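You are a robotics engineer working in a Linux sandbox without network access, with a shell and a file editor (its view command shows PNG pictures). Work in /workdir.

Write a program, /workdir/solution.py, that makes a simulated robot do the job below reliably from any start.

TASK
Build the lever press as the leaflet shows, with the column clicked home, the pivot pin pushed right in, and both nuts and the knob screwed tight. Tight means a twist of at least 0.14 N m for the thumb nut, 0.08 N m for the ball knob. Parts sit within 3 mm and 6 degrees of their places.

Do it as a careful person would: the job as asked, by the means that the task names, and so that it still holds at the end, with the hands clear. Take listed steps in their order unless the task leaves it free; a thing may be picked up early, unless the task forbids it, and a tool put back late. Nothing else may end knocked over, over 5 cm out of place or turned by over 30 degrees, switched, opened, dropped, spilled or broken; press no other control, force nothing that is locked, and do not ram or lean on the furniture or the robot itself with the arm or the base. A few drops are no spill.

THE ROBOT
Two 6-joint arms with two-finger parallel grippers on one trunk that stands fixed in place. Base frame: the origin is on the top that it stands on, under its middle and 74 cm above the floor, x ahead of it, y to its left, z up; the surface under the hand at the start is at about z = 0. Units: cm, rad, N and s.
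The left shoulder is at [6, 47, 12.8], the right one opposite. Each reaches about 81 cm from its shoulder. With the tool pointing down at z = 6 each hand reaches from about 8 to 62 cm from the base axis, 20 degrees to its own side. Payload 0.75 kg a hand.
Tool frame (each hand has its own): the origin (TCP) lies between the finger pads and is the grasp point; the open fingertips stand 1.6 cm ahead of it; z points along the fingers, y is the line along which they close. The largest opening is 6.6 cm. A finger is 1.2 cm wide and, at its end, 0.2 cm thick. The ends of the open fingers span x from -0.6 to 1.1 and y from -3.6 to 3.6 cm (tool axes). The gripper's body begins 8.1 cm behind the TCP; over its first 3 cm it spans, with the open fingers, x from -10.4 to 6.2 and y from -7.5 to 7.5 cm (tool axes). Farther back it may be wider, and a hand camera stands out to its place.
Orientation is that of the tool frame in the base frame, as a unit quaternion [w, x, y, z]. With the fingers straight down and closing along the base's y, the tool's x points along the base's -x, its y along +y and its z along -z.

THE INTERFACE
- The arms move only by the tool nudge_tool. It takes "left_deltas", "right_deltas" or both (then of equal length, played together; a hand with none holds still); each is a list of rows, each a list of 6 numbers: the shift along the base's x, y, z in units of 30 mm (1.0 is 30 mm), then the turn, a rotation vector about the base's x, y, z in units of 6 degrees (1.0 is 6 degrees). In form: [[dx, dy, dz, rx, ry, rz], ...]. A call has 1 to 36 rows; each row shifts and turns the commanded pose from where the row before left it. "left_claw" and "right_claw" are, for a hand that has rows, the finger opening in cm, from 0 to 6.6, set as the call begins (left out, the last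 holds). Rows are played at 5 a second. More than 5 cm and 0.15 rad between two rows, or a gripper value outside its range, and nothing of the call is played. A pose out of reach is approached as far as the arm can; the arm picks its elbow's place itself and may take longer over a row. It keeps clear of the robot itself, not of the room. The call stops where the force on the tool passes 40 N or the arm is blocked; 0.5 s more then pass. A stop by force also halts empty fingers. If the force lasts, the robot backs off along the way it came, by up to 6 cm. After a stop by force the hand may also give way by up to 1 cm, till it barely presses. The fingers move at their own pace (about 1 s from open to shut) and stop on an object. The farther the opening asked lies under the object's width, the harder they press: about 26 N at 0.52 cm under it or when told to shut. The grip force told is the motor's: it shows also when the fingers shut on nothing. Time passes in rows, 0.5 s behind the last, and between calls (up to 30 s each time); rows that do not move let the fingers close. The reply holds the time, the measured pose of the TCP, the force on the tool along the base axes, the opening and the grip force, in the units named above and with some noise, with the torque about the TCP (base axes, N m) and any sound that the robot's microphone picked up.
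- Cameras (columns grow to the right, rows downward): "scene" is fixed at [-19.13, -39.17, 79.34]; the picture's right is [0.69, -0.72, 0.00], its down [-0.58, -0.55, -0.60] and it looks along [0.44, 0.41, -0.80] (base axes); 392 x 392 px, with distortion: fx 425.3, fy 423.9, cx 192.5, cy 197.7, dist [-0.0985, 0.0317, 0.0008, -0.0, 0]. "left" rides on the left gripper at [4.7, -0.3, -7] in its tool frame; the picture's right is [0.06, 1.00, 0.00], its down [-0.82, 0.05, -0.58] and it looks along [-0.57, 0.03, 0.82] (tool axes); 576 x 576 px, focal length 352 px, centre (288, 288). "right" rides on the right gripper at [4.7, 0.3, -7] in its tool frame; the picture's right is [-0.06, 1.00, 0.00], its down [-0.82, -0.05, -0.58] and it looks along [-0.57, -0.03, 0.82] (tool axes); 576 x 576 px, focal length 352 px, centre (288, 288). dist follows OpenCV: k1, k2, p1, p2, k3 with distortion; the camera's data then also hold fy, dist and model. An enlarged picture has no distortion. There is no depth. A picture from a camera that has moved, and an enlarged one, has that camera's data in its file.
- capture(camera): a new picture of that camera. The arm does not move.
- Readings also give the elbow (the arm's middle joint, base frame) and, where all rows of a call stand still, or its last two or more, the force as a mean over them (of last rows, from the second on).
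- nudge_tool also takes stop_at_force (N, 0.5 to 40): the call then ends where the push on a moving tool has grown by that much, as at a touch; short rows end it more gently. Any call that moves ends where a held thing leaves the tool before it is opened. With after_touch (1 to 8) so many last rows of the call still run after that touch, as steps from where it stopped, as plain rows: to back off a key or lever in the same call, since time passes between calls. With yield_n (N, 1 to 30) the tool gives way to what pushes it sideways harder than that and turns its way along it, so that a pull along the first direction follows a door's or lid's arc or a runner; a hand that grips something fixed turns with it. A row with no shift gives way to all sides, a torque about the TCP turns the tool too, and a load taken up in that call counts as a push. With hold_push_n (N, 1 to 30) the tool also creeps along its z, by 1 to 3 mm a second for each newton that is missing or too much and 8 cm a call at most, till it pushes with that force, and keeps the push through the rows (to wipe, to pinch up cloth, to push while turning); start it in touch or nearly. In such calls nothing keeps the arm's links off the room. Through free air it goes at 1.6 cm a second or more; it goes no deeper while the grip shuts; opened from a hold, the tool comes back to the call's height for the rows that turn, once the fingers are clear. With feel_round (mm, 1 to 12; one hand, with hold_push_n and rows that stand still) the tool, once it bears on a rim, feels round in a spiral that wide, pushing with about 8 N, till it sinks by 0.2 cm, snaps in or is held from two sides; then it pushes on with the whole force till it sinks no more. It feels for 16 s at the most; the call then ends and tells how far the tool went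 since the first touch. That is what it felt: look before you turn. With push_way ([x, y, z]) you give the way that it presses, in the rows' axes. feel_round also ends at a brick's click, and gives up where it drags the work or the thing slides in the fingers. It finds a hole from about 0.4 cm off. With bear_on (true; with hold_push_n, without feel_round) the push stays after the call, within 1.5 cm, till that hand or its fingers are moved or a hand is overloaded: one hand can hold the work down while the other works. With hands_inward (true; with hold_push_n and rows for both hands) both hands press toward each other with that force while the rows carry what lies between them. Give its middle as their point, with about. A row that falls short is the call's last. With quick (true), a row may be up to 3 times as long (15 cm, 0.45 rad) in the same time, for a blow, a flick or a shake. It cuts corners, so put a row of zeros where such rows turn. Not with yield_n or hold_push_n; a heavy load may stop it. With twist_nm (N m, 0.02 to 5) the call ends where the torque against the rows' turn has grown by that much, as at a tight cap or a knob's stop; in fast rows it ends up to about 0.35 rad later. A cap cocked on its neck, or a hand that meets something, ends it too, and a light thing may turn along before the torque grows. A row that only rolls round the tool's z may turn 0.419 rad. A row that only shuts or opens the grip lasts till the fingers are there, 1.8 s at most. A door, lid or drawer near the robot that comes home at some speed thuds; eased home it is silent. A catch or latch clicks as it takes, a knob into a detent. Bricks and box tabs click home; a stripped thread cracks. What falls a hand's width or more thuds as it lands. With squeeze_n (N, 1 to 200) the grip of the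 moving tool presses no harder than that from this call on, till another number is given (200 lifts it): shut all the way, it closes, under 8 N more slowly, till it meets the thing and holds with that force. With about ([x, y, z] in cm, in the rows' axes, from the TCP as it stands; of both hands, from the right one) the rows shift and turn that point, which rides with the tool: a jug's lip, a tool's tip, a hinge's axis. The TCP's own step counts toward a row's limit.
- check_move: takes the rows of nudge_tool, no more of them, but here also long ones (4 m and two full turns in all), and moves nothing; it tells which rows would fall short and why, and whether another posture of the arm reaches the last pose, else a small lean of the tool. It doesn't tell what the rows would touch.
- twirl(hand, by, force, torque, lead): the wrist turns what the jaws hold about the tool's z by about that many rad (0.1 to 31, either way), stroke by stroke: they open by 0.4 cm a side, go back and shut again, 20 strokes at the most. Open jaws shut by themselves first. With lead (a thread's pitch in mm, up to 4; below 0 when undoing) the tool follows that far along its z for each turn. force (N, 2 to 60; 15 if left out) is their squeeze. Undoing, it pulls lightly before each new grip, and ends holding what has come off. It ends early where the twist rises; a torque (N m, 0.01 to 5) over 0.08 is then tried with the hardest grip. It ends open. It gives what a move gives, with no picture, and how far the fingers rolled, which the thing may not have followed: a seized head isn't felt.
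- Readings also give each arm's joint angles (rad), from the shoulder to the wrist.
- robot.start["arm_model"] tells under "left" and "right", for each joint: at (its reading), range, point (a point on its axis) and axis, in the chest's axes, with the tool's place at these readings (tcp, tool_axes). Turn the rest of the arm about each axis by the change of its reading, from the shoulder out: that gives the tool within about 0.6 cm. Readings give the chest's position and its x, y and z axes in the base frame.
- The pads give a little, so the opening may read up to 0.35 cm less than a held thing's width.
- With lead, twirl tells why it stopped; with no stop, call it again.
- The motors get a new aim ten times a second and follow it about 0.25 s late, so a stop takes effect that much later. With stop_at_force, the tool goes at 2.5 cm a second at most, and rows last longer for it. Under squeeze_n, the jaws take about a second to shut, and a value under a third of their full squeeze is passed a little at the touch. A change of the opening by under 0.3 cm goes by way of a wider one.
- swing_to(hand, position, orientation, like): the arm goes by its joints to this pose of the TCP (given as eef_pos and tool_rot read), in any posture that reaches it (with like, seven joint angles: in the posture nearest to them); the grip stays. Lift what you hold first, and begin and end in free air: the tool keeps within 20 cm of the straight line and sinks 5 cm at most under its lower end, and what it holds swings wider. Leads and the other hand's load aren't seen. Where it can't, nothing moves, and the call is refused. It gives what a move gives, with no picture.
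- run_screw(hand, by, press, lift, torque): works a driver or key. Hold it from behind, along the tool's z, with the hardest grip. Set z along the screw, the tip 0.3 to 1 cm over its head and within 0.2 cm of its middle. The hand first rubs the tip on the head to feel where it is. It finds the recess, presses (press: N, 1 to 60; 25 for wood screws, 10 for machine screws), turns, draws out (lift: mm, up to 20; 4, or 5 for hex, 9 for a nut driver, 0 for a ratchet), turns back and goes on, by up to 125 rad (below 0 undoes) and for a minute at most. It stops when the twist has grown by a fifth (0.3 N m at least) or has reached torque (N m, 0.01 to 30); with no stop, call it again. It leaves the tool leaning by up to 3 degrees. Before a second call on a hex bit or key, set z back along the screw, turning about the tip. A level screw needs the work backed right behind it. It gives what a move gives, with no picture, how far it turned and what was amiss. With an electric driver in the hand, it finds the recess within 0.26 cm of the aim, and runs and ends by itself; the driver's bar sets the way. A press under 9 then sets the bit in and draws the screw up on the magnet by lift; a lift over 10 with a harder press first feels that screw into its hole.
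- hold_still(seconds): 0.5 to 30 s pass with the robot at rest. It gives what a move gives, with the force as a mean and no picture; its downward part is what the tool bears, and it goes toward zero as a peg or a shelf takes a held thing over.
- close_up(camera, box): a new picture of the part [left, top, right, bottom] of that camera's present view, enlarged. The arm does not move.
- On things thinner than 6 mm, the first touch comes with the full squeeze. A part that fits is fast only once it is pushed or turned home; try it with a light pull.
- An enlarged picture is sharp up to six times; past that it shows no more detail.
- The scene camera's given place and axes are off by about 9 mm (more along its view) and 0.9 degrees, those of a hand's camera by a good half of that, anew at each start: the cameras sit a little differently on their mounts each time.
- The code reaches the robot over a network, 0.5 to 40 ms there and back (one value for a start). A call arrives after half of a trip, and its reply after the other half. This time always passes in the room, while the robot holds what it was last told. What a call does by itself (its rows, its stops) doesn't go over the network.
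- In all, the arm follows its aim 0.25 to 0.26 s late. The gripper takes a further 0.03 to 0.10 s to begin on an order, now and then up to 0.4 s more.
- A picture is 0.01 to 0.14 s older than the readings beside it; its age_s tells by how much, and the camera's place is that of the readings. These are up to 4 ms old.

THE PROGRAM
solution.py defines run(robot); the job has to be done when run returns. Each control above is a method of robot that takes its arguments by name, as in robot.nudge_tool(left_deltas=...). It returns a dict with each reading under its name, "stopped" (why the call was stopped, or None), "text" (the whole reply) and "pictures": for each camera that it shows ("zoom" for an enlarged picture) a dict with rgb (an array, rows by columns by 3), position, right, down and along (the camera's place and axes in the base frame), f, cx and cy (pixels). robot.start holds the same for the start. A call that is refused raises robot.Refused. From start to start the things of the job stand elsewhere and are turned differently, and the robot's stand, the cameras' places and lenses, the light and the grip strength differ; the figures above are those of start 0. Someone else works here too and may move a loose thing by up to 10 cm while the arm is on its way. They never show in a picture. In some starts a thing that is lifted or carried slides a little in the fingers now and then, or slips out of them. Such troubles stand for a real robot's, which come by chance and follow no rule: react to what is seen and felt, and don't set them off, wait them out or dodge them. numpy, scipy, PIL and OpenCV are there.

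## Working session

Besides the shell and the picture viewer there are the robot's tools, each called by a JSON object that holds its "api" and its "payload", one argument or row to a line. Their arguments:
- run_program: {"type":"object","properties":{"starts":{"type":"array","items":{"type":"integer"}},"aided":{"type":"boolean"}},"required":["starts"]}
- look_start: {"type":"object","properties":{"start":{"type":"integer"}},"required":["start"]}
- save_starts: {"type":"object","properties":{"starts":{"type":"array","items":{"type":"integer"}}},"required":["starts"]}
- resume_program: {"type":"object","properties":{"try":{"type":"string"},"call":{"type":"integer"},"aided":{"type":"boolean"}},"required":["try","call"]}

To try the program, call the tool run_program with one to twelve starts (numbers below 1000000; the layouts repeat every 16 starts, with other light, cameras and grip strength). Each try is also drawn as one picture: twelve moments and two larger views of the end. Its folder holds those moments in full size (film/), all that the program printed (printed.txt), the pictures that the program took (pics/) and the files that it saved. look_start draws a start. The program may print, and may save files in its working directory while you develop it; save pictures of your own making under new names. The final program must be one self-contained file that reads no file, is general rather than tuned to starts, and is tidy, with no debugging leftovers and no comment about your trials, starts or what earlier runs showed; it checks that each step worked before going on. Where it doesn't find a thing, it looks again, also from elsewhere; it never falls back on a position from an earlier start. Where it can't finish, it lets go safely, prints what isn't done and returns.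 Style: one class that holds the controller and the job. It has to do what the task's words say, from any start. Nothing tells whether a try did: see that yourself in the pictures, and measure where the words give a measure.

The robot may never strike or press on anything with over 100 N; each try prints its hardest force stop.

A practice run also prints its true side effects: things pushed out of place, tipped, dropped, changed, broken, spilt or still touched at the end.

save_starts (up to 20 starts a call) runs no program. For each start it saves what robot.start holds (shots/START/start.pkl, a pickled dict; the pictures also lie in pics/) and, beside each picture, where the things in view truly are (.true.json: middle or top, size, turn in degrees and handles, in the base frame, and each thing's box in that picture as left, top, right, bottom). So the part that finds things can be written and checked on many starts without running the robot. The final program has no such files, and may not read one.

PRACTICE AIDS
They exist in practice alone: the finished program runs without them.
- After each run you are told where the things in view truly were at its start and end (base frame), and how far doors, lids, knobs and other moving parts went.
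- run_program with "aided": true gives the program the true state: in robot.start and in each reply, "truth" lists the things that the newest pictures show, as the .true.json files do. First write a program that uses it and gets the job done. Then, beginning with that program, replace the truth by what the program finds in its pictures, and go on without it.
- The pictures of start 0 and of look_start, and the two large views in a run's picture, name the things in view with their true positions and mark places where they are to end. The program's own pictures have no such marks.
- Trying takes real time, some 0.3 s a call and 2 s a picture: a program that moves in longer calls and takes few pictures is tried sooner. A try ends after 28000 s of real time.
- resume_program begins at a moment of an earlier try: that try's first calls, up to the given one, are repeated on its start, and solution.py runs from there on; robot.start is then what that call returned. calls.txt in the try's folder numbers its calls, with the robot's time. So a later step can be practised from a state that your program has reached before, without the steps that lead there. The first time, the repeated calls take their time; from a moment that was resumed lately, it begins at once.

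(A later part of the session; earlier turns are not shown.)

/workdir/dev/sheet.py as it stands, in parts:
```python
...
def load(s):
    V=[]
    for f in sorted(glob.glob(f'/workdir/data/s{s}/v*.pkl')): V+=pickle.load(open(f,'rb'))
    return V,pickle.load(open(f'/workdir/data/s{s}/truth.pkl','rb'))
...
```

```bash
cd /workdir && cat src/c_vision.py && cat dev/pm.py && cat dev/par.json
```

```text
# ---------------------------------------------------------------- fitting models to pictures

def prepare(picture):
    """A picture with the brightness and colour channels in which edges are sought."""
    rgb = np.asarray(picture["rgb"])[..., :3]
    red, green, blue = np.moveaxis(np.log(rgb.astype(np.float32) + 20), 2, 0)
    channels = np.dstack([0.3 * red + 0.5 * green + 0.2 * blue, 0.8 * (red - green), 0.3 * (red + green) - 0.6 * blue])
    return Bag(rgb=rgb, f=picture["f"], centre=np.array([picture["cx"], picture["cy"]]) - 0.5,
               size=np.array(rgb.shape[1::-1]), channels=channels, blurred={})


def blurred(view, sigma):
    if sigma not in view.blurred:
        view.blurred[sigma] = cv2.GaussianBlur(view.channels, (0, 0), sigma)
    return view.blurred[sigma]


def project(view, points):
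    return view.centre + view.f * points[..., :2] / np.maximum(points[..., 2:], 0.1)


def rays(view, pixels):
    flat = (np.asarray(pixels, float) - view.centre) / view.f
    return np.concatenate([flat, np.ones_like(flat[..., :1])], -1)


def sample(image, pixels):
    pixels = np.asarray(pixels, np.float32)
    return cv2.remap(image, pixels[..., 0], pixels[..., 1], cv2.INTER_LINEAR, borderMode=cv2.BORDER_REPLICATE)


def screened(points, screens):
    """Which points (camera frame) lie behind one of the screens, each a shape with its pose."""
    result = np.zeros(len(points), bool)
    ways = unit(points)
    for shape, pose in screens:
        middle = carry(pose, shape.middle)
        near = ~result & (norm(np.cross(ways, middle), axis=1) < shape.radius)
        if near.any():
            back = inv(pose)
            result[near] = hides(shape, carry(back, points[near]), back[:3, 3])
    return result


def outline(view, shape, pose, screens=(), most=500):
    """The model's edge points that show in the picture, with their directions and weights."""
    eye = inv(pose)[:3, 3]
    if shape.ball:
        middle, radius = shape.ball
        way, distance = unit(eye - middle), norm(eye - middle)
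        ring = lathe(0, 0, (0, 1), sides=72) @ rot(swing(Z, way)).T
        points = middle + way * radius ** 2 / distance + ring * radius * np.sqrt(max(1 - (radius / distance) ** 2, 0.01))
        along, weight, rim = np.cross(way, ring), np.full(72, radius * PI / 36), np.ones(72, bool)
        keep = points[:, 2] > 0
    else:
        edges = shape.edges
        rim = ((eye - edges[:, :3]) * edges[:, 6:9]).sum(1) * ((eye - edges[:, :3]) * edges[:, 9:12]).sum(1) < 0
        points, along, weight = edges[:, :3], edges[:, 3:6], np.where(rim, 1, edges[:, 15]) * edges[:, 16]
        keep = weight > 0
        screens = [(shape, pose), *screens]
    seen = carry(pose, points)
    pixels = project(view, seen)
    keep = np.flatnonzero(keep & (seen[:, 2] > 1) & ((pixels > 3) & (pixels < view.size - 4)).all(1))
    stride = len(keep) // (2 * most) + 1
    keep = keep[::stride]
    keep = keep[~screened(seen[keep], screens)]
    slant = norm(np.cross(unit(points[keep] - eye), along[keep]), axis=1)
    return Bag(points=points[keep], along=along[keep], weight=weight[keep] * slant * stride, rim=rim[keep])


def trace(view, line, pose):
    """Pixels and normals of an outline, and how a twist of the model moves it along the normals."""
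    points, along = carry(pose, line.points), line.along @ pose[:3, :3].T
    flat = points[:, :2] / points[:, 2:]
    normals = unit(along[:, :2] - flat * along[:, 2:])[:, ::-1] * [1, -1]
    shift = np.column_stack([normals, -(normals * flat).sum(1)]) * view.f / points[:, 2:] @ pose[:3, :3]
    return project(view, points), normals, np.hstack([shift, np.cross(line.points, shift)])


def saturate(contrast):
    return contrast ** 2 / (contrast ** 2 + 0.035 ** 2) * (0.7 + 0.3 * contrast / (contrast + 0.15))


def edge_candidates(view, pixels, normals, reach, sigma):
    """Offsets and strengths of the best edges along each normal."""
    offsets = np.arange(-reach - 2, reach + 3, dtype=float)
    lines = pixels[:, None] + offsets[:, None] * normals[:, None]
    beside = normals[:, None, ::-1] * [1, -1] * sigma * 1.5
    profile = sum(sample(blurred(view, sigma), lines + k * beside) for k in (-1, 0, 1)) / 3
    slope = norm(profile[:, 2:] - profile[:, :-2], axis=2) * 1.25 * np.hypot(sigma, 1)
    before, here, after = slope[:, :-2], slope[:, 1:-1], slope[:, 2:]
    peak = np.where((here > before) & (here >= after), here, 0)
    place = offsets[2:-2] + np.clip(0.5 * (after - before) / np.maximum(2 * here - before - after, 1e-9), -0.5, 0.5)
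    best = np.argsort(-peak, axis=1)[:, :5]
    return np.take_along_axis(place, best, 1), saturate(np.take_along_axis(peak, best, 1))


def edge_maps(view, low, high, shrink):
    """Edge strength in eight directions over a window of the picture, one cell per `shrink` pixels."""
    grid = np.stack(np.meshgrid(np.arange(low[0] - 1, high[0] + 1), np.arange(low[1] - 1, high[1] + 1)), -1) * shrink
    sigma = round(0.3 + 0.45 * shrink, 1)
    patch = sample(blurred(view, sigma), grid)
    gain = 1.25 * np.hypot(sigma, 1) / shrink
    dx, dy = (patch[1:-1, 2:] - patch[1:-1, :-2]) * gain, (patch[2:, 1:-1] - patch[:-2, 1:-1]) * gain
    xx, xy, yy = (dx * dx).sum(2), (dx * dy).sum(2), (dy * dy).sum(2)
    strength = saturate(np.sqrt(xx + yy))
    maps = []
    for angle in np.arange(8) * PI / 8:
        c, s = np.cos(angle), np.sin(angle)
        maps.append(strength * (((c * c * xx + 2 * c * s * xy + s * s * yy) / (xx + yy + 1e-9)) ** 4 - 0.15))
    return np.array(maps, np.float32)


def slide(view, shape, poses, reach, screens=(), count=3):
    """Slides each pose's outline over the picture by up to `reach` cm and returns the best matches."""
    distance = carry(poses[0], shape.middle)[2]
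    scale = view.f / distance
    shrink = max(1, round(max(scale * reach / 24, scale * shape.radius / 70)))
    cells = int(scale * reach / shrink) + 1
    traces = []
    for pose in poses:
        line = outline(view, shape, pose, screens, 130)
        if len(line.points) > 8:
            pixels, normals, _ = trace(view, line, pose)
            bins = np.round(np.arctan2(normals[:, 1], normals[:, 0]) * 8 / PI).astype(int) % 8
            traces.append((pose, np.round(pixels / shrink).astype(int), bins, line.weight / line.weight.sum()))
    if not traces:
        return []
    every = np.vstack([t[1] for t in traces])
    low = every.min(0) - cells
    maps = edge_maps(view, low, every.max(0) + cells + 1, shrink)
    windows = np.lib.stride_tricks.sliding_window_view(maps, (2 * cells + 1,) * 2, (1, 2))
    found = []
    for pose, pixels, bins, weight in traces:
        corner = pixels - cells - low
        score = np.tensordot(weight.astype(np.float32), windows[bins, corner[:, 1], corner[:, 0]], 1)
        peaks = np.argwhere(score == cv2.dilate(score, np.ones((5, 5))))
        middle = carry(pose, shape.middle)
        for row, column in peaks[np.argsort(-score[tuple(peaks.T)])[:count]]:
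            offset = np.array([column - cells, row - cells, 0]) * shrink * middle[2] / view.f
            found.append((score[row, column], frame(offset) @ pose))
    return [pose for _, pose in sorted(found, key=lambda f: -f[0])[:count]]


def snap(view, shape, pose, spread, screens=(), reach=0.3, anchor=None):
    """Pulls a model onto the edges within `reach` cm; `spread` (sigmas or a covariance) ties it to `anchor`."""
    anchor = pose if anchor is None else anchor
    spread = np.asarray(spread, float)
    tie = np.linalg.inv(spread) if spread.ndim == 2 else np.diag(spread ** -2)
    scale = view.f / max(carry(pose, shape.middle)[2], 3)
    fine = np.hypot(0.6, 0.012 * scale)
    widths = np.geomspace(max(reach * scale / 2, 1.5 * fine), fine, 9)
    for stage in (widths[:3], widths[3:6], widths[6:]):
        line = outline(view, shape, pose, screens)
        if len(line.points) < 8:
            return Bag(pose=pose, information=np.zeros((6, 6)), score=0.0, length=0.0)
        pixels, normals, jacobian = trace(view, line, pose)
        places, strengths = edge_candidates(view, pixels, normals, int(2.5 * stage[0]) + 2, 1.6 if scale > 70 else 0.8)
        base, change = twist_of(inv(anchor) @ pose), np.zeros(6)
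        for width in np.repeat(stage, 3):
            odds = strengths * np.exp(-0.5 * ((places - (jacobian @ change)[:, None]) / width) ** 2)
            share = odds * strengths / (odds.sum(1, keepdims=True) + 0.1) * line.weight[:, None] * 2 / (width * fine)
            information = jacobian.T * share.sum(1) @ jacobian
            change = np.linalg.solve(information + tie, jacobian.T @ (share * places).sum(1) - tie @ base)
        pose = pose @ step(change)
    miss = places - (jacobian @ change)[:, None]
    odds = strengths * np.exp(-0.5 * (miss / (1.5 * fine)) ** 2)
    return Bag(pose=pose, information=information, score=odds.max(1) @ line.weight / line.weight.sum(),
               length=line.weight.sum(), line=line, match=odds.max(1))
import os
os.environ['OMP_NUM_THREADS']=os.environ['OPENBLAS_NUM_THREADS']='1'
exec(open('/workdir/src/a_geom.py').read());exec(open('/workdir/src/c_vision.py').read())
import json,os
PAR=dict(
 base=dict(a=9.5,b=4.8,h=1.4,r=.25,sx=-6,sa=2.2,sh=3.8,sr=.15,ha=1.23,hc=1.35,tx=.4,ty=3.2,tr=.3,th=3.75,gx=6.4,ga=.8,gb=3.6,gh=2.6,la=.28,lb=2.83,lc=.1),
 plate=dict(a=2,b=4.4,h=1,wa=1.13,wb=1.83,c=.1,y=3.2,r=.33,rc=.47),
 nut=dict(c=.09,rt=1.04,r=1.12,h=1.4,z=.4,hub=.7,b=.3,bc=.42),
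 nest=dict(a=1.1,b=1.8,h=2.3,pa=.4,pb=1.25,c=.08,d=1.2,bc=.1),
 column=dict(a=1.2,h=9.2,t=.85,top=11.25,tt=.7,c=.15,bc=.15),
 head=dict(qx=-.1,qc=.1,x0=-1.9,x1=8.2,b=1.7,h=2.6,r=.15,cx=2.6,ca=1.1,cb=1.45,gap=.65,top=8.8,fl=6.6,pz=7.7,pr=.37,pc=.5,ha=.88,hx=6.4,hr=.92,hc=1.05),
 bush=dict(r=.9,z1=2.4,R=1.3,z2=3.3,s=.65,h=3.7,b=.46,bc=.56,c=.1),
 spring=dict(R=.97,r=.72,h=2.2),
 ram=dict(r=.45,z=8.6,R=1.1,h=9.6),
 guard=dict(a=.25,b=2.8,h=6.,c=.4),
 holder=dict(a=4.8,b=3.6,x=-.4,h=3.,l=1.6,hx=-2.6,hr=.55,sx=2.6,sa=.33,sb=2.9),
 lever=dict(px=0.,xd=1.15,xe=1.33,x0=-2.1,x1=10.9,b=.6,h=2.1,z0=.4,xa=1.,xb=1.3,xc=5.,z1=1.2,pz=1.25,pr=.37,pc=.48,sx=9.9,sr=.4,top=3.2),
 pin=dict(R=1.,h=1.8,r=.35,l=4.9,c=.3,tip=.17),
 knob=dict(r=1.5,z=1.22),leaflet=dict(a=21.,y0=-9.65,z0=.2,y1=4.5,z1=26.5),
 finger=dict(x0=-.4,x1=.8,y0=0.,t=.2,z=1.6,z1=1.6,xb0=-2.0,xb1=2.9,yi=.25,yo=1.9,yo1=2.2),
)
if os.path.exists('/workdir/dev/par.json'):
    for k,v in json.load(open('/workdir/dev/par.json')).items(): PAR[k].update({a:b for a,b in v.items() if a in PAR[k]})
def build(n,par=None,w=6.6):
    p=Bag(**(par or PAR[n]))
    if n=='finger':
        c=np.array([(p.x0,p.y0,p.z),(p.x0,p.y0+p.t,p.z),(p.x1,p.y0,p.z1),(p.x1,p.y0+p.t,p.z1),(p.xb0,p.yi,-5),(p.xb0,p.yo,-5),(p.xb1,p.yi,-5),(p.xb1,p.yo,-5)])
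        c[2:4,2]=p.z
        S=make_shape([(c+[0,w/2,0])*[1,s,1] for s in(-1,1)],spacing=.1);S.edges=S.edges[S.edges[:,2]>-3.5];S.edges[:,15]=0;return S
    if n=='base': return make_shape([block(0,0,p.a,p.b,0,p.h,p.r),block(p.sx,0,p.sa,p.sa,p.h-p.sr,p.sh,p.sr),block(p.gx,0,p.ga,p.gb,p.h-.1,p.gh,.1)]+[lathe(p.tx,s*p.ty,(p.h,p.tr),(p.th-.08,p.tr),(p.th,p.tr-.08)) for s in(-1,1)],
        [square(p.sx,0,(p.h,p.ha,p.ha),(p.sh-.12,p.ha,p.ha)),square(p.sx,0,(p.sh-.12,p.ha,p.ha),(p.sh,p.hc,p.hc)),square(p.gx,0,(p.h,p.la,p.lb),(p.gh-p.lc,p.la,p.lb)),square(p.gx,0,(p.gh-p.lc,p.la,p.lb),(p.gh,p.la+p.lc,p.lb+p.lc))],.25)
    if n=='plate': return make_shape([block(0,0,p.a,p.b,0,p.h)],[square(0,0,(0,p.wa,p.wb),(p.h-p.c,p.wa,p.wb)),square(0,0,(p.h-p.c,p.wa,p.wb),(p.h,p.wa+p.c,p.wb+p.c))]+[lathe(0,s*p.y,*l) for s in(-1,1) for l in(((0,p.r),(p.h-p.rc+p.r,p.r)),((p.h-p.rc+p.r,p.r),(p.h,p.rc)))])
    if n=='nut': return make_shape([lathe(0,0,(p.z,p.r),(p.h-p.c,p.r),(p.h,p.rt)),lathe(0,0,(0,p.hub),(p.z,p.hub))],[lathe(0,0,(0,p.b),(p.h-p.bc+p.b,p.b)),lathe(0,0,(p.h-p.bc+p.b,p.b),(p.h,p.bc))])
    if n=='nest': return make_shape([square(0,0,(0,p.a-p.bc,p.b-p.bc),(p.bc,p.a,p.b),(p.h,p.a,p.b))],[square(0,0,(p.d,p.pa,p.pb),(p.h-p.c,p.pa,p.pb)),square(0,0,(p.h-p.c,p.pa,p.pb),(p.h,p.pa+p.c,p.pb+p.c))])
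    if n=='column': return make_shape([square(0,0,(0,p.a-p.bc,p.a-p.bc),(p.bc,p.a,p.a),(p.h,p.a,p.a)),square(0,0,(p.h,p.t,p.t),(p.top-p.c,p.t,p.t),(p.top,p.tt,p.tt))])
    if n=='head': return make_shape([block((p.x0+p.x1)/2,0,(p.x1-p.x0)/2,p.b,0,p.h,p.r),block(p.cx,0,p.ca,p.gap,p.h,p.fl)]+[block(p.cx,s*(p.cb+p.gap)/2,p.ca,(p.cb-p.gap)/2,p.h-.1,p.top,.1) for s in(-1,1)],
        [square(p.qx,0,(0,p.ha,p.ha),(p.h-p.qc,p.ha,p.ha)),square(p.qx,0,(p.h-p.qc,p.ha,p.ha),(p.h,p.ha+p.qc,p.ha+p.qc)),lathe(p.hx,0,(0,p.hr),(p.h-p.hc+p.hr,p.hr)),lathe(p.hx,0,(p.h-p.hc+p.hr,p.hr),(p.h,p.hc))]+[crosswise(p.cx,p.pz,*l) for s in(-1,1) for l in(((s*p.gap,p.pr),(s*(p.cb-p.pc+p.pr),p.pr)),((s*(p.cb-p.pc+p.pr),p.pr),(s*p.cb,p.pc)))],.2)
    if n=='bush': return make_shape([lathe(0,0,(0,p.r-p.c),(p.c,p.r),(p.z1,p.r)),lathe(0,0,(p.z1,p.R),(p.z2,p.R)),lathe(0,0,(p.z2,p.s),(p.h,p.s))],[lathe(0,0,(0,p.b),(p.h-p.bc+p.b,p.b)),lathe(0,0,(p.h-p.bc+p.b,p.b),(p.h,p.bc))])
    if n=='spring': return make_shape([lathe(0,0,(0,p.R),(p.h,p.R))],[lathe(0,0,(0,p.r),(p.h,p.r))])
    if n=='ram': return make_shape([lathe(0,0,(0,p.r-.1),(.1,p.r),(p.z,p.r)),lathe(0,0,(p.z,p.R),(p.h,p.R))])
    if n=='guard': return make_shape([slab([(s*x,z) for s in(-1,1) for x,z in((p.b,0),(p.b,p.h-p.c),(p.b-p.c,p.h))],p.a)[:,[1,0,2]]])
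    if n=='holder': return make_shape([block((p.x-p.a)/2,0,(p.x+p.a)/2,p.b,0,p.h),block((p.x+p.a)/2,0,(p.a-p.x)/2,p.b,0,p.l)],[lathe(p.hx,0,(.4,p.hr),(p.h,p.hr)),square(p.sx,0,(.4,p.sa,p.sb),(p.l,p.sa,p.sb))],.25)
    if n=='lever': return make_shape([slab([(p.x0,0),(-p.xe,0),(-p.xd,p.z0),(-p.xd,p.h),(p.x0,p.h)],p.b),slab([(-p.xd,p.z0),(p.xa,p.z0),(p.xa,p.h),(-p.xd,p.h)],p.b),slab([(p.xa,p.z0),(p.xb,0),(p.xc,0),(p.x1,p.z1),(p.x1,p.h),(p.xa,p.h)],p.b),lathe(p.sx,0,(p.h,p.sr),(p.top-.08,p.sr),(p.top,p.sr-.08))],
        [crosswise(p.px,p.pz,(-p.b+p.pc-p.pr,p.pr),(p.b-p.pc+p.pr,p.pr))]+[crosswise(p.px,p.pz,(s*(p.b-p.pc+p.pr),p.pr),(s*p.b,p.pc)) for s in(-1,1)])
    if n=='pin': return make_shape([lathe(0,0,(0,p.R),(p.h,p.R),sides=6),lathe(0,0,(0,p.r),(p.h-p.l+p.c,p.r),(p.h-p.l,p.tip))])
    if n=='leaflet': return make_shape([slab([(p.y0,p.z0),(p.y1,p.z1),(p.y1+.3,p.z1-.15),(p.y0+.3,p.z0-.15)],p.a)[:,[1,0,2]]],spacing=.5)
    if n=='knob': return make_shape([lathe(0,0,*[(p.z+p.r*np.sin(a),p.r*np.cos(a)) for a in np.linspace(-np.arcsin(p.z/p.r),1.45,9)],sides=16)],ball=(np.array([0,0,p.z]),p.r))
NAMES={'leaflet':'leaflet','press base':'base','die plate':'plate','thumb nut':'nut','brass nest':'nest','square column':'column','press head':'head','guide bush':'bush','return spring':'spring','steel ram':'ram','finger guard':'guard','wooden holder':'holder','red lever':'lever','pivot pin':'pin','ball knob':'knob'}
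def true_pose(t,S):
    n=NAMES[t['name']];R=rot(Z*t['yaw']*DEG);c=np.array(t['centre'],float)
    if n=='leaflet': return frame([c[0],c[1],0],R)
    if n=='pin': R=R@rot(X*PI/2);c[2]=.866
    else: c[2]=S[n].middle[2]+t['foot_top_z'][0]
    return frame(c-R@S[n].middle,R)
def campose(p): return frame(p['position'],np.column_stack([p['right'],p['down'],p['along']]))
def draw(view,shape,pose,screens=(),im=None,k=1,col=(255,0,255)):
    if im is None: im=cv2.resize((255*(view.rgb/255.)**.7).astype(np.uint8),None,fx=k,fy=k,interpolation=cv2.INTER_CUBIC)
    l=outline(view,shape,pose,screens)
    for u in project(view,carry(pose,l.points)): cv2.circle(im,tuple((((u+.5)*k-.5)*16).astype(int).tolist()),16,col,-1,cv2.LINE_AA,4)
    return im
{"finger": {"x0": -0.09839691634973034, "x1": 0.8904735696043674, "y0": 0.00235160925820014, "t": 0.1785400455251837, "z": 1.6054284690370235, "z1": 1.6, "xb0": -2.447881059202, "xb1": 2.262609895954749, "yi": 0.6441529968125456, "yo": 2.909381177418234, "yo1": 2.2}, "base": {"a": 9.5, "b": 4.801886345075743, "h": 1.2123690992264444, "r": 0.2, "sx": -6.03447107662533, "sa": 2.203634637131014, "sh": 3.8, "sr": 0.13139508661530144, "ha": 1.2267294122024173, "hc": 1.3955594959556727, "tx": 0.5195140277788718, "ty": 3.231460200262031, "tr": 0.27948111829479744, "th": 3.7, "gx": 6.467962327483571, "ga": 0.7972940177020741, "gb": 3.6238173740855997, "gh": 2.592098749805846, "la": 0.27231607750456593, "lb": 2.8460325080883435, "lc": 0.128183154961342}, "head": {"qx": -0.11462770144769707, "qc": 0.0011893513091181325, "x0": -1.9, "x1": 8.2, "b": 1.68545160763851, "h": 2.358762989454539, "r": 0.05719518156650758, "cx": 2.5999957879612485, "ca": 1.0924324645557872, "cb": 1.3893502827150879, "gap": 0.6369809478288216, "top": 8.767667435232903, "fl": 6.756201454013363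, "pz": 7.574916482460266, "pr": 0.41303751417721585, "pc": 0.507989048638195, "ha": 0.8232821815917609, "hx": 6.410591463876969, "hr": 0.9257844462198157, "hc": 1.042031738864811}, "plate": {"a": 1.9728415619622532, "b": 4.4, "h": 0.9444357538343428, "wa": 1.130356235450108, "wb": 1.8363192986440606, "c": 0.09419898342285095, "y": 3.2196309457562426, "r": 0.34149301887912764, "rc": 0.4399554089497604}, "nut": {"c": 0.15492366428520532, "rt": 1.0639213286631442, "r": 1.0699920483614316, "h": 1.4, "z": 0.38447881834637043, "hub": 0.7084181146447869, "b": 0.34096147458596077, "bc": 0.4202431031403887}, "nest": {"a": 1.1040613964426045, "b": 1.8, "h": 2.3582016302345634, "pa": 0.34041421046883014, "pb": 1.3574334833702353, "c": 0.059623346980143065, "d": 1.1807017810053737, "bc": 0.0646042057599874}, "column": {"a": 1.2, "h": 8.95291375115426, "t": 0.8052356621367548, "top": 11.196758789500336, "tt": 0.657605519124513, "c": 0.1504701860219087, "bc": 0.042989737678659073}, "bush": {"r": 0.8960795820238225, "z1": 2.400072073657546, "R": 1.3, "z2": 3.177120334599892, "s": 0.6444848568899162, "h": 3.7, "b": 0.5426247094948289, "bc": 0.6231566072991841, "c": 0.06567903908381509}, "spring": {"R": 1.0011374653126979, "r": 0.7743355317585544, "h": 2.2}, "ram": {"r": 0.4926048901168899, "z": 8.578013915703542, "R": 1.1, "h": 9.6}, "guard": {"a": 0.21292470643331643, "b": 2.8, "h": 6.0, "c": 0.3894151446303642}, "holder": {"a": 4.8, "b": 3.5964955286543665, "x": -0.41409790502614896, "h": 2.956779976886575, "l": 1.5508312886317246, "hx": -2.6078827503455106, "hr": 0.6583590105831296, "sx": 2.6006259641788234, "sa": 0.39968343760276487, "sb": 2.9731231500187736}, "lever": {"px": 0.1036419394800849, "xd": 1.0669924279172445, "xe": 1.1390394141848832, "x0": -2.1, "x1": 10.9, "b": 0.5909449309640881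, "h": 1.9004166195738816, "z0": 0.4150006048647089, "xa": 1.2062697270735794, "xb": 1.2966763676541095, "xc": 5.392490468192784, "z1": 1.0686910273570158, "pz": 1.0554264305251653, "pr": 0.4121797874838627, "pc": 0.5232701259751437, "sx": 10.0471131139362, "sr": 0.3866115657012519, "top": 3.1124976679300835}, "pin": {"R": 0.9992099975356143, "h": 1.7445997787278424, "r": 0.4006748529889661, "l": 4.9, "c": 0.21521398455834911, "tip": 0.2471421015710712}}
```

```bash
cd /workdir && cat dev/lib0.py && cat solution.py && cat dev/cal1.py && cat dev/sheet.py
```

```text
import numpy as np, cv2, os, sys, time, pickle
from scipy.spatial.transform import Rotation as Rot
np.set_printoptions(precision=2,suppress=True,linewidth=200)
def Rq(q): return Rot.from_quat([q[1],q[2],q[3],q[0]]).as_matrix()
DOWN=np.diag([-1.,1,-1])
def rv(v): return Rot.from_rotvec(np.radians(v)).as_matrix()
class B:
    def __init__(s,robot):
        s.r=robot; s.st=st=robot.start
        s.cmd={h:(np.array(st[h+'_eef_pos']),Rq(st[h+'_tool_rot'])) for h in ('left','right')}
    def show(s,h,tag=''):
        r=s.st;p,R=s.cmd[h]
        print(tag,h[0],r['t'],'cmd',p,'err',np.array(r[h+'_eef_pos'])-p,np.degrees(Rot.from_matrix(Rq(r[h+'_tool_rot'])@R.T).as_rotvec()).round(1),'F',r[h+'_wrist_force'],'q',r[h+'_joint angles'],r['stopped'] or '')
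    def go(s,h,p,R=None,n=None,pad=0,quiet=False,**k):
        p0,R0=s.cmd[h]
        if R is None: R=R0
        d=np.array(p)-p0; w=Rot.from_matrix(R@R0.T).as_rotvec()
        n=n or int(max(1,np.ceil(np.linalg.norm(d)/3),np.ceil(np.linalg.norm(w)/0.13)))
        rows=[list(d/3/n)+list(np.degrees(w)/6/n)]*n+[[0]*6]*pad
        s.st=r=s.r.nudge_tool(**{h+'_deltas':rows},**k)
        s.cmd[h]=(np.array(p,float),R)
        if not quiet: s.show(h)
        return r
    def by(s,h,d,**k): return s.go(h,s.cmd[h][0]+np.array(d),**k)

def Rx(a): c,s=np.cos(a),np.sin(a); return np.array([[1,0,0],[0,c,-s],[0,s,c]])
def Ry(a): c,s=np.cos(a),np.sin(a); return np.array([[c,0,s],[0,1,0],[-s,0,c]])
def Rz(a): c,s=np.cos(a),np.sin(a); return np.array([[c,-s,0],[s,c,0],[0,0,1]])
L1=np.hypot(30,5.955);OFF=np.arctan2(5.955,30);L2=30.0;L3=20.0
def SH(h): return np.array([6,47 if h=='left' else -47,12.8])
def SG(h): return -1 if h=='left' else 1
def fk(h,q):
    s=SG(h);R=Rz(s*q[0]);p=SH(h)+R@Ry(q[1]+OFF)@[0,0,L1]
    R=R@Ry(q[1]+q[2]);p=p+R@[0,0,L2]
    R=R@Rz(s*q[3])@Ry(q[4])@Rz(s*q[5]);return p+R@[0,0,L3],R
def ik(h,p,R):
    s=SG(h);w=p-R[:,2]*L3-SH(h);a=np.arctan2(w[1],w[0]);r=np.hypot(w[0],w[1]);d=np.linalg.norm(w)
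    c=(d*d-L1**2-L2**2)/(2*L1*L2)
    if abs(c)>1: return None
    e=np.arccos(c);u=np.arctan2(r,w[2])-np.arctan2(L2*np.sin(e),L1+L2*np.cos(e))
    M=(Rz(a)@Ry(u+e)).T@R
    return np.array([s*a,u-OFF,e+OFF,s*np.arctan2(M[1,2],M[0,2]),np.arccos(M[2,2]),s*np.arctan2(M[2,1],-M[2,0])])
def jgo(b,h,p,R,**k):
    q0=ik(h,*b.cmd[h]);q1=ik(h,np.array(p,float),R)
    n=int(np.ceil(max(np.abs(q1-q0)/[.06,.06,.08,.1,.1,.1]).max() if 0 else (np.abs(q1-q0)/[.05,.05,.07,.08,.08,.09]).max()))+1
    rows=[];p0,R0=b.cmd[h]
    for i in range(1,n+1):
        p1,R1=fk(h,q0+(q1-q0)*i/n)
        rows.append(list((p1-p0)/3)+list(np.degrees(Rot.from_matrix(R1@R0.T).as_rotvec())/6));p0,R0=p1,R1
    rows+=[[0]*6]*2
    for i in range(0,len(rows),36): b.st=b.r.nudge_tool(**{h+'_deltas':rows[i:i+36]},**k)
    b.cmd[h]=(p0,R0)
def proj(c,P):
    d=np.array(P)-c['position'];z=d@c['along']
    return np.stack([c['cx']+c['f']*(d@c['right'])/z,c['cy']+c['f']*(d@c['down'])/z],-1)
import sys; sys.path.insert(0,'/workdir/dev')
from lib0 import *
def jac(h,q):
    p,R=fk(h,q);return np.array([(fk(h,q+1e-5*e)[0]-p)/1e-3 for e in np.eye(6)]).T
def run(robot):
    b=B(robot);log=[];rng=np.random.default_rng(0)
    def go(h,q,tag,n=1,pad=3):
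        r=b.go(h,*fk(h,q),n=n,pad=pad,quiet=True)
        log.append((h,tag,q,np.delete(r[h+'_joint angles'],2),np.r_[r[h+'_wrist_force'],r[h+'_ft_torque']],r[h+'_eef_pos'],r[h+'_tool_rot'],r['stopped']))
    def sw(h,p,yaw):
        R=Rz(yaw)@DOWN;qq=Rot.from_matrix(R).as_quat()
        b.st=robot.swing_to(hand=h,position=list(p),orientation=[qq[3],*qq[:3]]);b.cmd[h]=(np.array(p,float),R);return ik(h,*b.cmd[h])
    for h,p,yaw in (('right',[18,-14,16],1.2),('left',[52,48,16],0)):
        o='left' if h=='right' else 'right'
        jgo(b,o,[28,-45*SG(o),25],DOWN)
        for k,(r,z) in enumerate(((17,16),(28,16),(40,16),(50,16),(48,25),(30,30))):
            q0=sw(h,SH(h)*[1,1,0]+[r,0,z],0)
            for i in range(12): go(h,q0+rng.choice([-1,1],6)*0+(-1)**(i//np.array([1,1,2,1,3,1]))*np.array([.02,.05,.025,.03,.03,.03]),('free',k),n=3)
        sw(h,p,yaw);b.go(h,[p[0],p[1],1.6],n=20,**{h+'_claw':0});q0=ik(h,*b.cmd[h]);J=jac(h,q0)
        for i,f in enumerate([0,4,8,12,16,20,20,20,20,20,20,20,20,20,20,20,20,16,12,8,4,0,-4,-8]):
            F=np.r_[rng.uniform(-7,7,2)*(f==20),-f];go(h,q0+J.T@F/[120,130,550,60,150,30],('press',0))
        b.by(h,[0,0,15])
    pickle.dump(log,open('log.pkl','wb'))
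import sys; sys.path.insert(0,'/workdir/dev')
from pm import *
from sheet import *
from lib0 import Rq
np.set_printoptions(precision=2,suppress=True,linewidth=200)
S={n:build(n) for n in PAR};FG=build('finger',w=6.3)
for s in (6,7,11):
    V,T=load(s);W=[(NAMES[t['name']],true_pose(t,S)) for t in T if t['name'] in NAMES];mount={};out=[]
    for h in('left','right'):
        v=[v for v in V if v['name']=='fingers' and v['h']==h][0];st=v['st'];vw=prepare(dec(v['pic']))
        N=[inv(frame(u['st'][h+'_eef_pos'],Rq(u['st'][h+'_tool_rot'])))@campose(u['pic']) for u in V if u['h']==h]
        N=N[0]@step(np.median([twist_of(inv(N[0])@n) for n in N],0));N[:3,:3]=rot(rotvec(N));M0=inv(N)
        A=np.eye(6);A[:3,3:]=np.cross(np.eye(3),N[:3,3]);cov=A@np.diag([.35,.35,.5]+[.006]*3)**2@A.T
        f=max((snap(vw,S['finger'],p,cov,anchor=M0,reach=.5) for p in slide(vw,S['finger'],[M0],1.)),key=lambda f:f.score);mount[h]=(N,inv(f.pose));print(f.score)
    for i,v in enumerate(V):
        if v['name']=='other': continue
        h=v['h'];vw=prepare(dec(v['pic']));C0=campose(v['pic']);C0[:3,:3]=rot(rotvec(C0));C=inv(C0);obs=[]
        vis=[]
        for k,(n,p) in enumerate(W):
            scr=[(S[m],C@q) for m,q in W if q is not p]+[(FG,inv(mount[h][1]))]
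            c=carry(C@p,S[n].middle)
            if c[2]<8 or (abs(project(vw,c)-288)>260).any(): continue
            l=outline(vw,S[n],C@p,scr);vis.append((l.weight.sum()/c[2]*352*(.3 if n in('column','ram','pin','nut') else 1),k))
        first=True
        for L,k in sorted(vis)[::-1]:
            if L<25: break
            n,p=W[k];scr=[(S[m],C@q) for m,q in W if q is not p]+[(FG,inv(mount[h][1]))];P=C@p;c=carry(P,S[n].middle)
            cs=slide(vw,S[n],[P],norm(c)*(.1 if first else .04),scr)
            if not cs: continue
            f=max((snap(vw,S[n],q,[.7,.7,.7,.04,.04,.04],scr) for q in cs),key=lambda f:f.score)
            if f.score<.5: continue
            if v['zoom'] is not None and NAMES.get(v['name'])==n:
                g=snap(prepare(dec(v['zoom'])),S[n],f.pose,[.5,.5,.5,.04,.04,.04],scr,.2)
                if g.score>.5 and g.length>.7*f.length: f=g
            obs.append((k,f.pose,f.information))
            if first: C=turn(swing(unit(c),unit(carry(f.pose,S[n].middle))))@C;first=False
        out.append(dict(h=h,read=C0@inv(mount[h][0]),obs=obs,st=v['st'],cmd=v['cmd']))
    pickle.dump((W,mount,out),open(f'/workdir/data/cal{s}.pkl','wb'));print(s,sum(len(o['obs']) for o in out))
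import pickle,numpy as np,cv2,sys
def sheet(ims,path,n=3,s=576):
    ims=[cv2.resize(i,(s,s),interpolation=cv2.INTER_AREA) for i in ims]
    while len(ims)%n: ims.append(np.zeros_like(ims[0]))
    cv2.imwrite(path,np.vstack([np.hstack(ims[i:i+n]) for i in range(0,len(ims),n)])[...,::-1])
def gam(im,g=0.7): return (255*(im/255.)**g).astype(np.uint8)
import glob
def load(s):
    V=[]
    for f in sorted(glob.glob(f'/workdir/data/s{s}/v*.pkl')): V+=pickle.load(open(f,'rb'))
    return V,pickle.load(open(f'/workdir/data/s{s}/truth.pkl','rb'))
def dec(p):
    p=dict(p)
    if p['rgb'].ndim<3: p['rgb']=cv2.imdecode(p['rgb'],1)
    return p
```

```bash
cd /workdir && cat dev/cal2.py dev/cal3.py dev/layouts.py; ls start0/pics pics runs/007_start7 runs/005_start6; python3 -c "
import json
for t in json.load(open('shots/0/pics/000_scene.true.json')) if 0 else []: print(t)
"; ls shots/0 shots/0/pics; cat shots/0/pics/*scene.true.json | head -c 3000
```

```text
import sys; sys.path.insert(0,'/workdir/dev')
from pm import *
import pickle
from lib0 import ik,fk
np.set_printoptions(precision=2,suppress=True,linewidth=200)
def adj(T):
    A=np.zeros((6,6));A[:3,:3]=A[3:,3:]=T[:3,:3];A[:3,3:]=np.cross(np.eye(3),T[:3,3])@T[:3,:3];return A
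ALL={}
for s in (6,7,11):
    W,mount,O=pickle.load(open(f'/workdir/data/cal{s}.pkl','rb'))
    P0=[p for n,p in W];P=list(P0);T=[o['read'].copy() for o in O];n=len(O);m=len(P)
    for it in range(25):
        H=np.zeros((6*(n+m),)*2);b=np.zeros(6*(n+m));chi=[]
        for i,o in enumerate(O):
            a=slice(6*i,6*i+6);w=np.array([2,2,2,.1,.1,.1])**-2.;H[a,a]+=np.diag(w);b[a]-=w*twist_of(inv(o['read'])@T[i])
            for k,M,I in o['obs']:
                c=slice(6*(n+k),6*(n+k)+6);e=twist_of(inv(M)@inv(T[i]@mount[o['h']][1])@P[k])
                I=I@np.linalg.inv(np.eye(6)+np.diag([.02,.02,.02,.002,.002,.002])**2@I)
                x=e@I@e;chi.append(x);I=I/(1+x/max(15,3000*.6**it));J=-adj(inv(P[k])@T[i])
                H[a,a]+=J.T@I@J;H[a,c]+=J.T@I;H[c,a]+=I@J;H[c,c]+=I;b[a]-=J.T@I@e;b[c]-=I@e
        for k in range(m):
            c=slice(6*(n+k),6*(n+k)+6);t=.03 if W[k][0] in('ram','guard','pin') else .001;w=np.array([.04,.04,.03,t,t,max(t,.006)])**-2;H[c,c]+=np.diag(w);b[c]-=w*twist_of(inv(P0[k])@P[k])
        d=np.linalg.solve(H,b).reshape(-1,6);T=[t@step(x) for t,x in zip(T,d)];P=[p@step(x) for p,x in zip(P,d[n:])]
    sd=np.sqrt(np.diag(np.linalg.inv(H))).reshape(-1,6);print(s,'chi',np.percentile(chi,[25,50,75,90]))
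    for h in('left','right'):
        R=[]
        for i,o in enumerate(O):
            if o['h']==h and sd[i,3:].max()<.005:
                q=ik(h,o['read'][:3,3],o['read'][:3,:3]);qt=ik(h,T[i][:3,3],T[i][:3,:3]);R.append((q,qt-q,o["read"],T[i],H[6*i:6*i+6,6*i:6*i+6],o))
        ALL[s,h]=R
        if 0:
            for q,d,a,t in R[::2]: e=twist_of(inv(a)@t);print(h[0],q,'dq',d/DEG,'dp',t[:3,3]-a[:3,3],'toolrot',e[3:]/DEG)
        D=np.array([r[1] for r in R])/DEG;print(s,h,len(R),'dq',D.mean(0),D.std(0))
pickle.dump(ALL,open('/workdir/data/calall.pkl','wb'))
import sys; sys.path.insert(0,'/workdir/dev')
from pm import *
import pickle
from lib0 import ik,fk,SH,SG,Rz,Ry,OFF
np.set_printoptions(precision=2,suppress=True,linewidth=200)
ALL=pickle.load(open('/workdir/data/calall.pkl','rb'))
def feats(h,q):
    T=frame(*fk(h,q));R=T[:3,:3];J=np.array([twist_of(inv(T)@frame(*fk(h,q+1e-5*e)))/1e-5 for e in np.eye(6)]).T*DEG
    F={'off':J,'bt':np.r_[R.T,np.zeros((3,3))],'br':np.array([np.r_[R.T@np.cross(e,T[:3,3]-SH(h)),R.T@e] for e in (X,Y)]).T*DEG,'tt':np.eye(6)[:,:3],'tr':np.eye(6)[:,3:5]*DEG,'wr':np.r_[np.zeros((3,3)),R.T]*DEG}
    A=Rz(SG(h)*q[0]);u=A@Ry(q[1]+OFF)@Z;f=A@Ry(q[1]+q[2])@Z;r=A@X
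    F['len']=np.r_[R.T@np.c_[u,f],np.zeros((3,2))]
    ax=(R@J[3:]/DEG).T;tz=R[:,2]
    tau=[ax[1]@np.cross(u*.3*2.2+f*.3*1.4+tz*.07,-Z)*9.8,ax[2]@np.cross(f*.3*1.4+tz*.07,-Z)*9.8,ax[3]@np.cross(tz*.07,-Z)*9.8,ax[4]@np.cross(tz*.07,-Z)*9.8]
    F['sag']=J[:,1:5]*tau*[.2,.2,1,1];F['back']=J[:,3:5]*np.tanh(np.array(tau[2:])/.05)
    F['ecc']=np.c_[J*np.sin(q),J*np.cos(q)]*.5;F['gain']=J*(q-[.7,0,1.5,0,1.5,0]);F['rt']=np.r_[R.T@A[:,:2],np.zeros((3,2))]
    return F
for use in (['off'],['off','bt'],['off','tt'],['off','rt','bt'],['off','bt','br'],['off','bt','tt','tr'],['off','bt','tt','tr','br'],['off','bt','tt','tr','sag'],['off','bt','tt','tr','len'],['off','bt','tt','tr','back'],['off','bt','tt','tr','gain'],['off','bt','tt','tr','ecc'],['off','bt','tt','tr','rt'],['off','bt','tt','tr','br','sag','len','gain','rt']):
    E=[];XS=[]
    for (s,h),R in ALL.items():
        A=[np.hstack([feats(h,r[0])[k] for k in use]) for r in R];y=[twist_of(inv(r[2])@r[3]) for r in R]
        W=[np.linalg.inv(np.linalg.inv(r[4])+np.diag([.04]*3+[.002]*3)**2) for r in R];w=np.ones(len(R))
        for it in range(5):
            x=np.linalg.solve(sum(k*a.T@v@a for a,v,k in zip(A,W,w))+np.eye(A[0].shape[1])/1.5**2,sum(k*a.T@v@b for a,v,b,k in zip(A,W,y,w)))
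            e=[b-a@x for a,b in zip(A,y)];c=np.array([k@v@k for k,v in zip(e,W)]);w=1/(1+c/20)
        E+=[np.r_[k[:3],k[3:]/DEG,cc] for k,cc in zip(e,c)];XS.append(x)
    print(use,np.median(np.abs(E),0)*np.r_[[1.48]*6,1])
    if use[-1] in('tr',) or len(use)>7: print(np.array(XS).round(1))
import json,numpy as np,cv2
ims=[]
for s in range(16):
    T={}
    for c in ['scene','left','right']:
        for t in json.load(open(f'shots/{s}/pics/000_{c}.true.json'))['things']:
            T[(t['name'],tuple(t['centre']))]=t
    print('==',s,len(T), ' | '.join(f"{t['name'].split()[-1][:4]} {t['centre'][0]:.0f},{t['centre'][1]:.0f}@{t['yaw']:.0f}" for k,t in sorted(T.items())))
    ims.append(cv2.imread(f'shots/{s}/pics/000_scene.png'))
cv2.imwrite('tmp/all.png',np.vstack([np.hstack([cv2.resize(i,(392,392)) for i in ims[r*4:r*4+4]]) for r in range(4)]))
S={}
for s in range(16):
    for t in json.load(open(f'shots/{s}/pics/000_scene.true.json'))['things']:
        S.setdefault(t['name'],set()).add((tuple(t['size']),t['tilt'],tuple(t['foot_top_z'])))
for k,v in S.items(): print(k,v)
pics:

runs/005_start6:
calls.txt
film
film.png
pics
printed.txt
solution.py
truth.pkl
v0.pkl
v1.pkl
v2.pkl

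runs/007_start7:
calls.txt
film
film.png
log.pkl
pics
printed.txt
solution.py

start0/pics:
000_left.json
000_left.png
000_right.json
000_right.png
000_scene.json
000_scene.png
shots/0:
pics
start.pkl

shots/0/pics:
000_left.json
000_left.png
000_left.true.json
000_right.json
000_right.png
000_right.true.json
000_scene.json
000_scene.png
000_scene.true.json
{"time_s": 0.0, "things": [{"name": "press base", "centre": [24.8, 2.8, 1.9], "size": [19.0, 9.6, 3.8], "yaw": 65.0, "tilt": 0, "foot_top_z": [0.0, 3.8], "box": [160, 157, 228, 230]}, {"name": "die plate", "centre": [17.4, 36.9, 0.5], "size": [4.0, 8.8, 1.0], "yaw": 162.0, "tilt": 0, "foot_top_z": [0.0, 1.0], "box": [66, 126, 92, 154]}, {"name": "brass nest", "centre": [10.0, 11.2, 1.2], "size": [2.2, 3.6, 2.3], "yaw": -175.0, "tilt": 0, "foot_top_z": [0.0, 2.3], "box": [112, 199, 131, 218]}, {"name": "press head", "centre": [42.6, 33.4, 4.4], "size": [10.1, 3.4, 8.8], "yaw": -74.0, "tilt": 0, "foot_top_z": [0.0, 8.8], "box": [138, 72, 175, 109]}, {"name": "guide bush", "centre": [33.4, -14.0, 1.9], "size": [2.5, 2.6, 3.7], "yaw": 13.0, "tilt": 0, "foot_top_z": [0.0, 3.7], "box": [266, 199, 278, 214]}, {"name": "return spring", "centre": [17.1, -10.8, 1.1], "size": [1.9, 2.0, 2.2], "yaw": 49.0, "tilt": 0, "foot_top_z": [0.0, 2.2], "box": [209, 239, 218, 252]}, {"name": "steel ram", "centre": [24.3, -18.5, 5.2], "size": [2.2, 2.2, 9.6], "yaw": -85.0, "tilt": 0, "foot_top_z": [0.4, 10.0], "box": [261, 217, 274, 243]}, {"name": "finger guard", "centre": [24.7, -23.7, 3.4], "size": [0.5, 5.6, 6.0], "yaw": -85.0, "tilt": 0, "foot_top_z": [0.4, 6.4], "box": [277, 236, 296, 268]}, {"name": "red lever", "centre": [9.9, -14.9, 1.6], "size": [13.0, 1.2, 3.2], "yaw": -61.0, "tilt": 0, "foot_top_z": [0.0, 3.2], "box": [174, 269,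 238, 289]}, {"name": "pivot pin", "centre": [25.1, -31.0, 0.9], "size": [2.0, 1.7, 4.9], "yaw": -62.0, "tilt": 90, "foot_top_z": [0.0, 1.7], "box": [308, 267, 319, 291]}, {"name": "thumb nut", "centre": [15.6, 26.9, 0.7], "size": [2.2, 2.3, 1.4], "yaw": -116.0, "tilt": 0, "foot_top_z": [0.0, 1.4], "box": [92, 158, 102, 166]}, {"name": "thumb nut", "centre": [9.1, 31.7, 0.7], "size": [2.2, 2.3, 1.4], "yaw": 118.0, "tilt": 0, "foot_top_z": [0.0, 1.4], "box": [60, 162, 69, 171]}, {"name": "square column", "centre": [26.3, 26.1, 5.6], "size": [2.4, 2.4, 11.2], "yaw": -47.0, "tilt": 0, "foot_top_z": [0.0, 11.3], "box": [121, 109, 136, 146]}, {"name": "ball knob", "centre": [10.9, -30.4, 1.4], "size": [2.9, 3.0, 2.7], "yaw": 51.0, "tilt": 0, "foot_top_z": [0.0, 2.7], "box": [262, 318, 279, 334]}, {"name": "wooden holder", "centre": [24.5, -21.1, 1.5], "size": [9.6, 7.2, 3.0], "yaw": -85.0, "tilt": 0, "foot_top_z": [0.0, 3.0], "box": [245, 226, 302, 278]}, {"name": "leaflet", "centre": [49.6, 3.2, 13.3], "size": [42.0, 19.3, 26.5], "yaw": -94.0, "tilt": 0, "foot_top_z": [0.0, 26.5], "box": [175, 7, 366, 204]}]}
```

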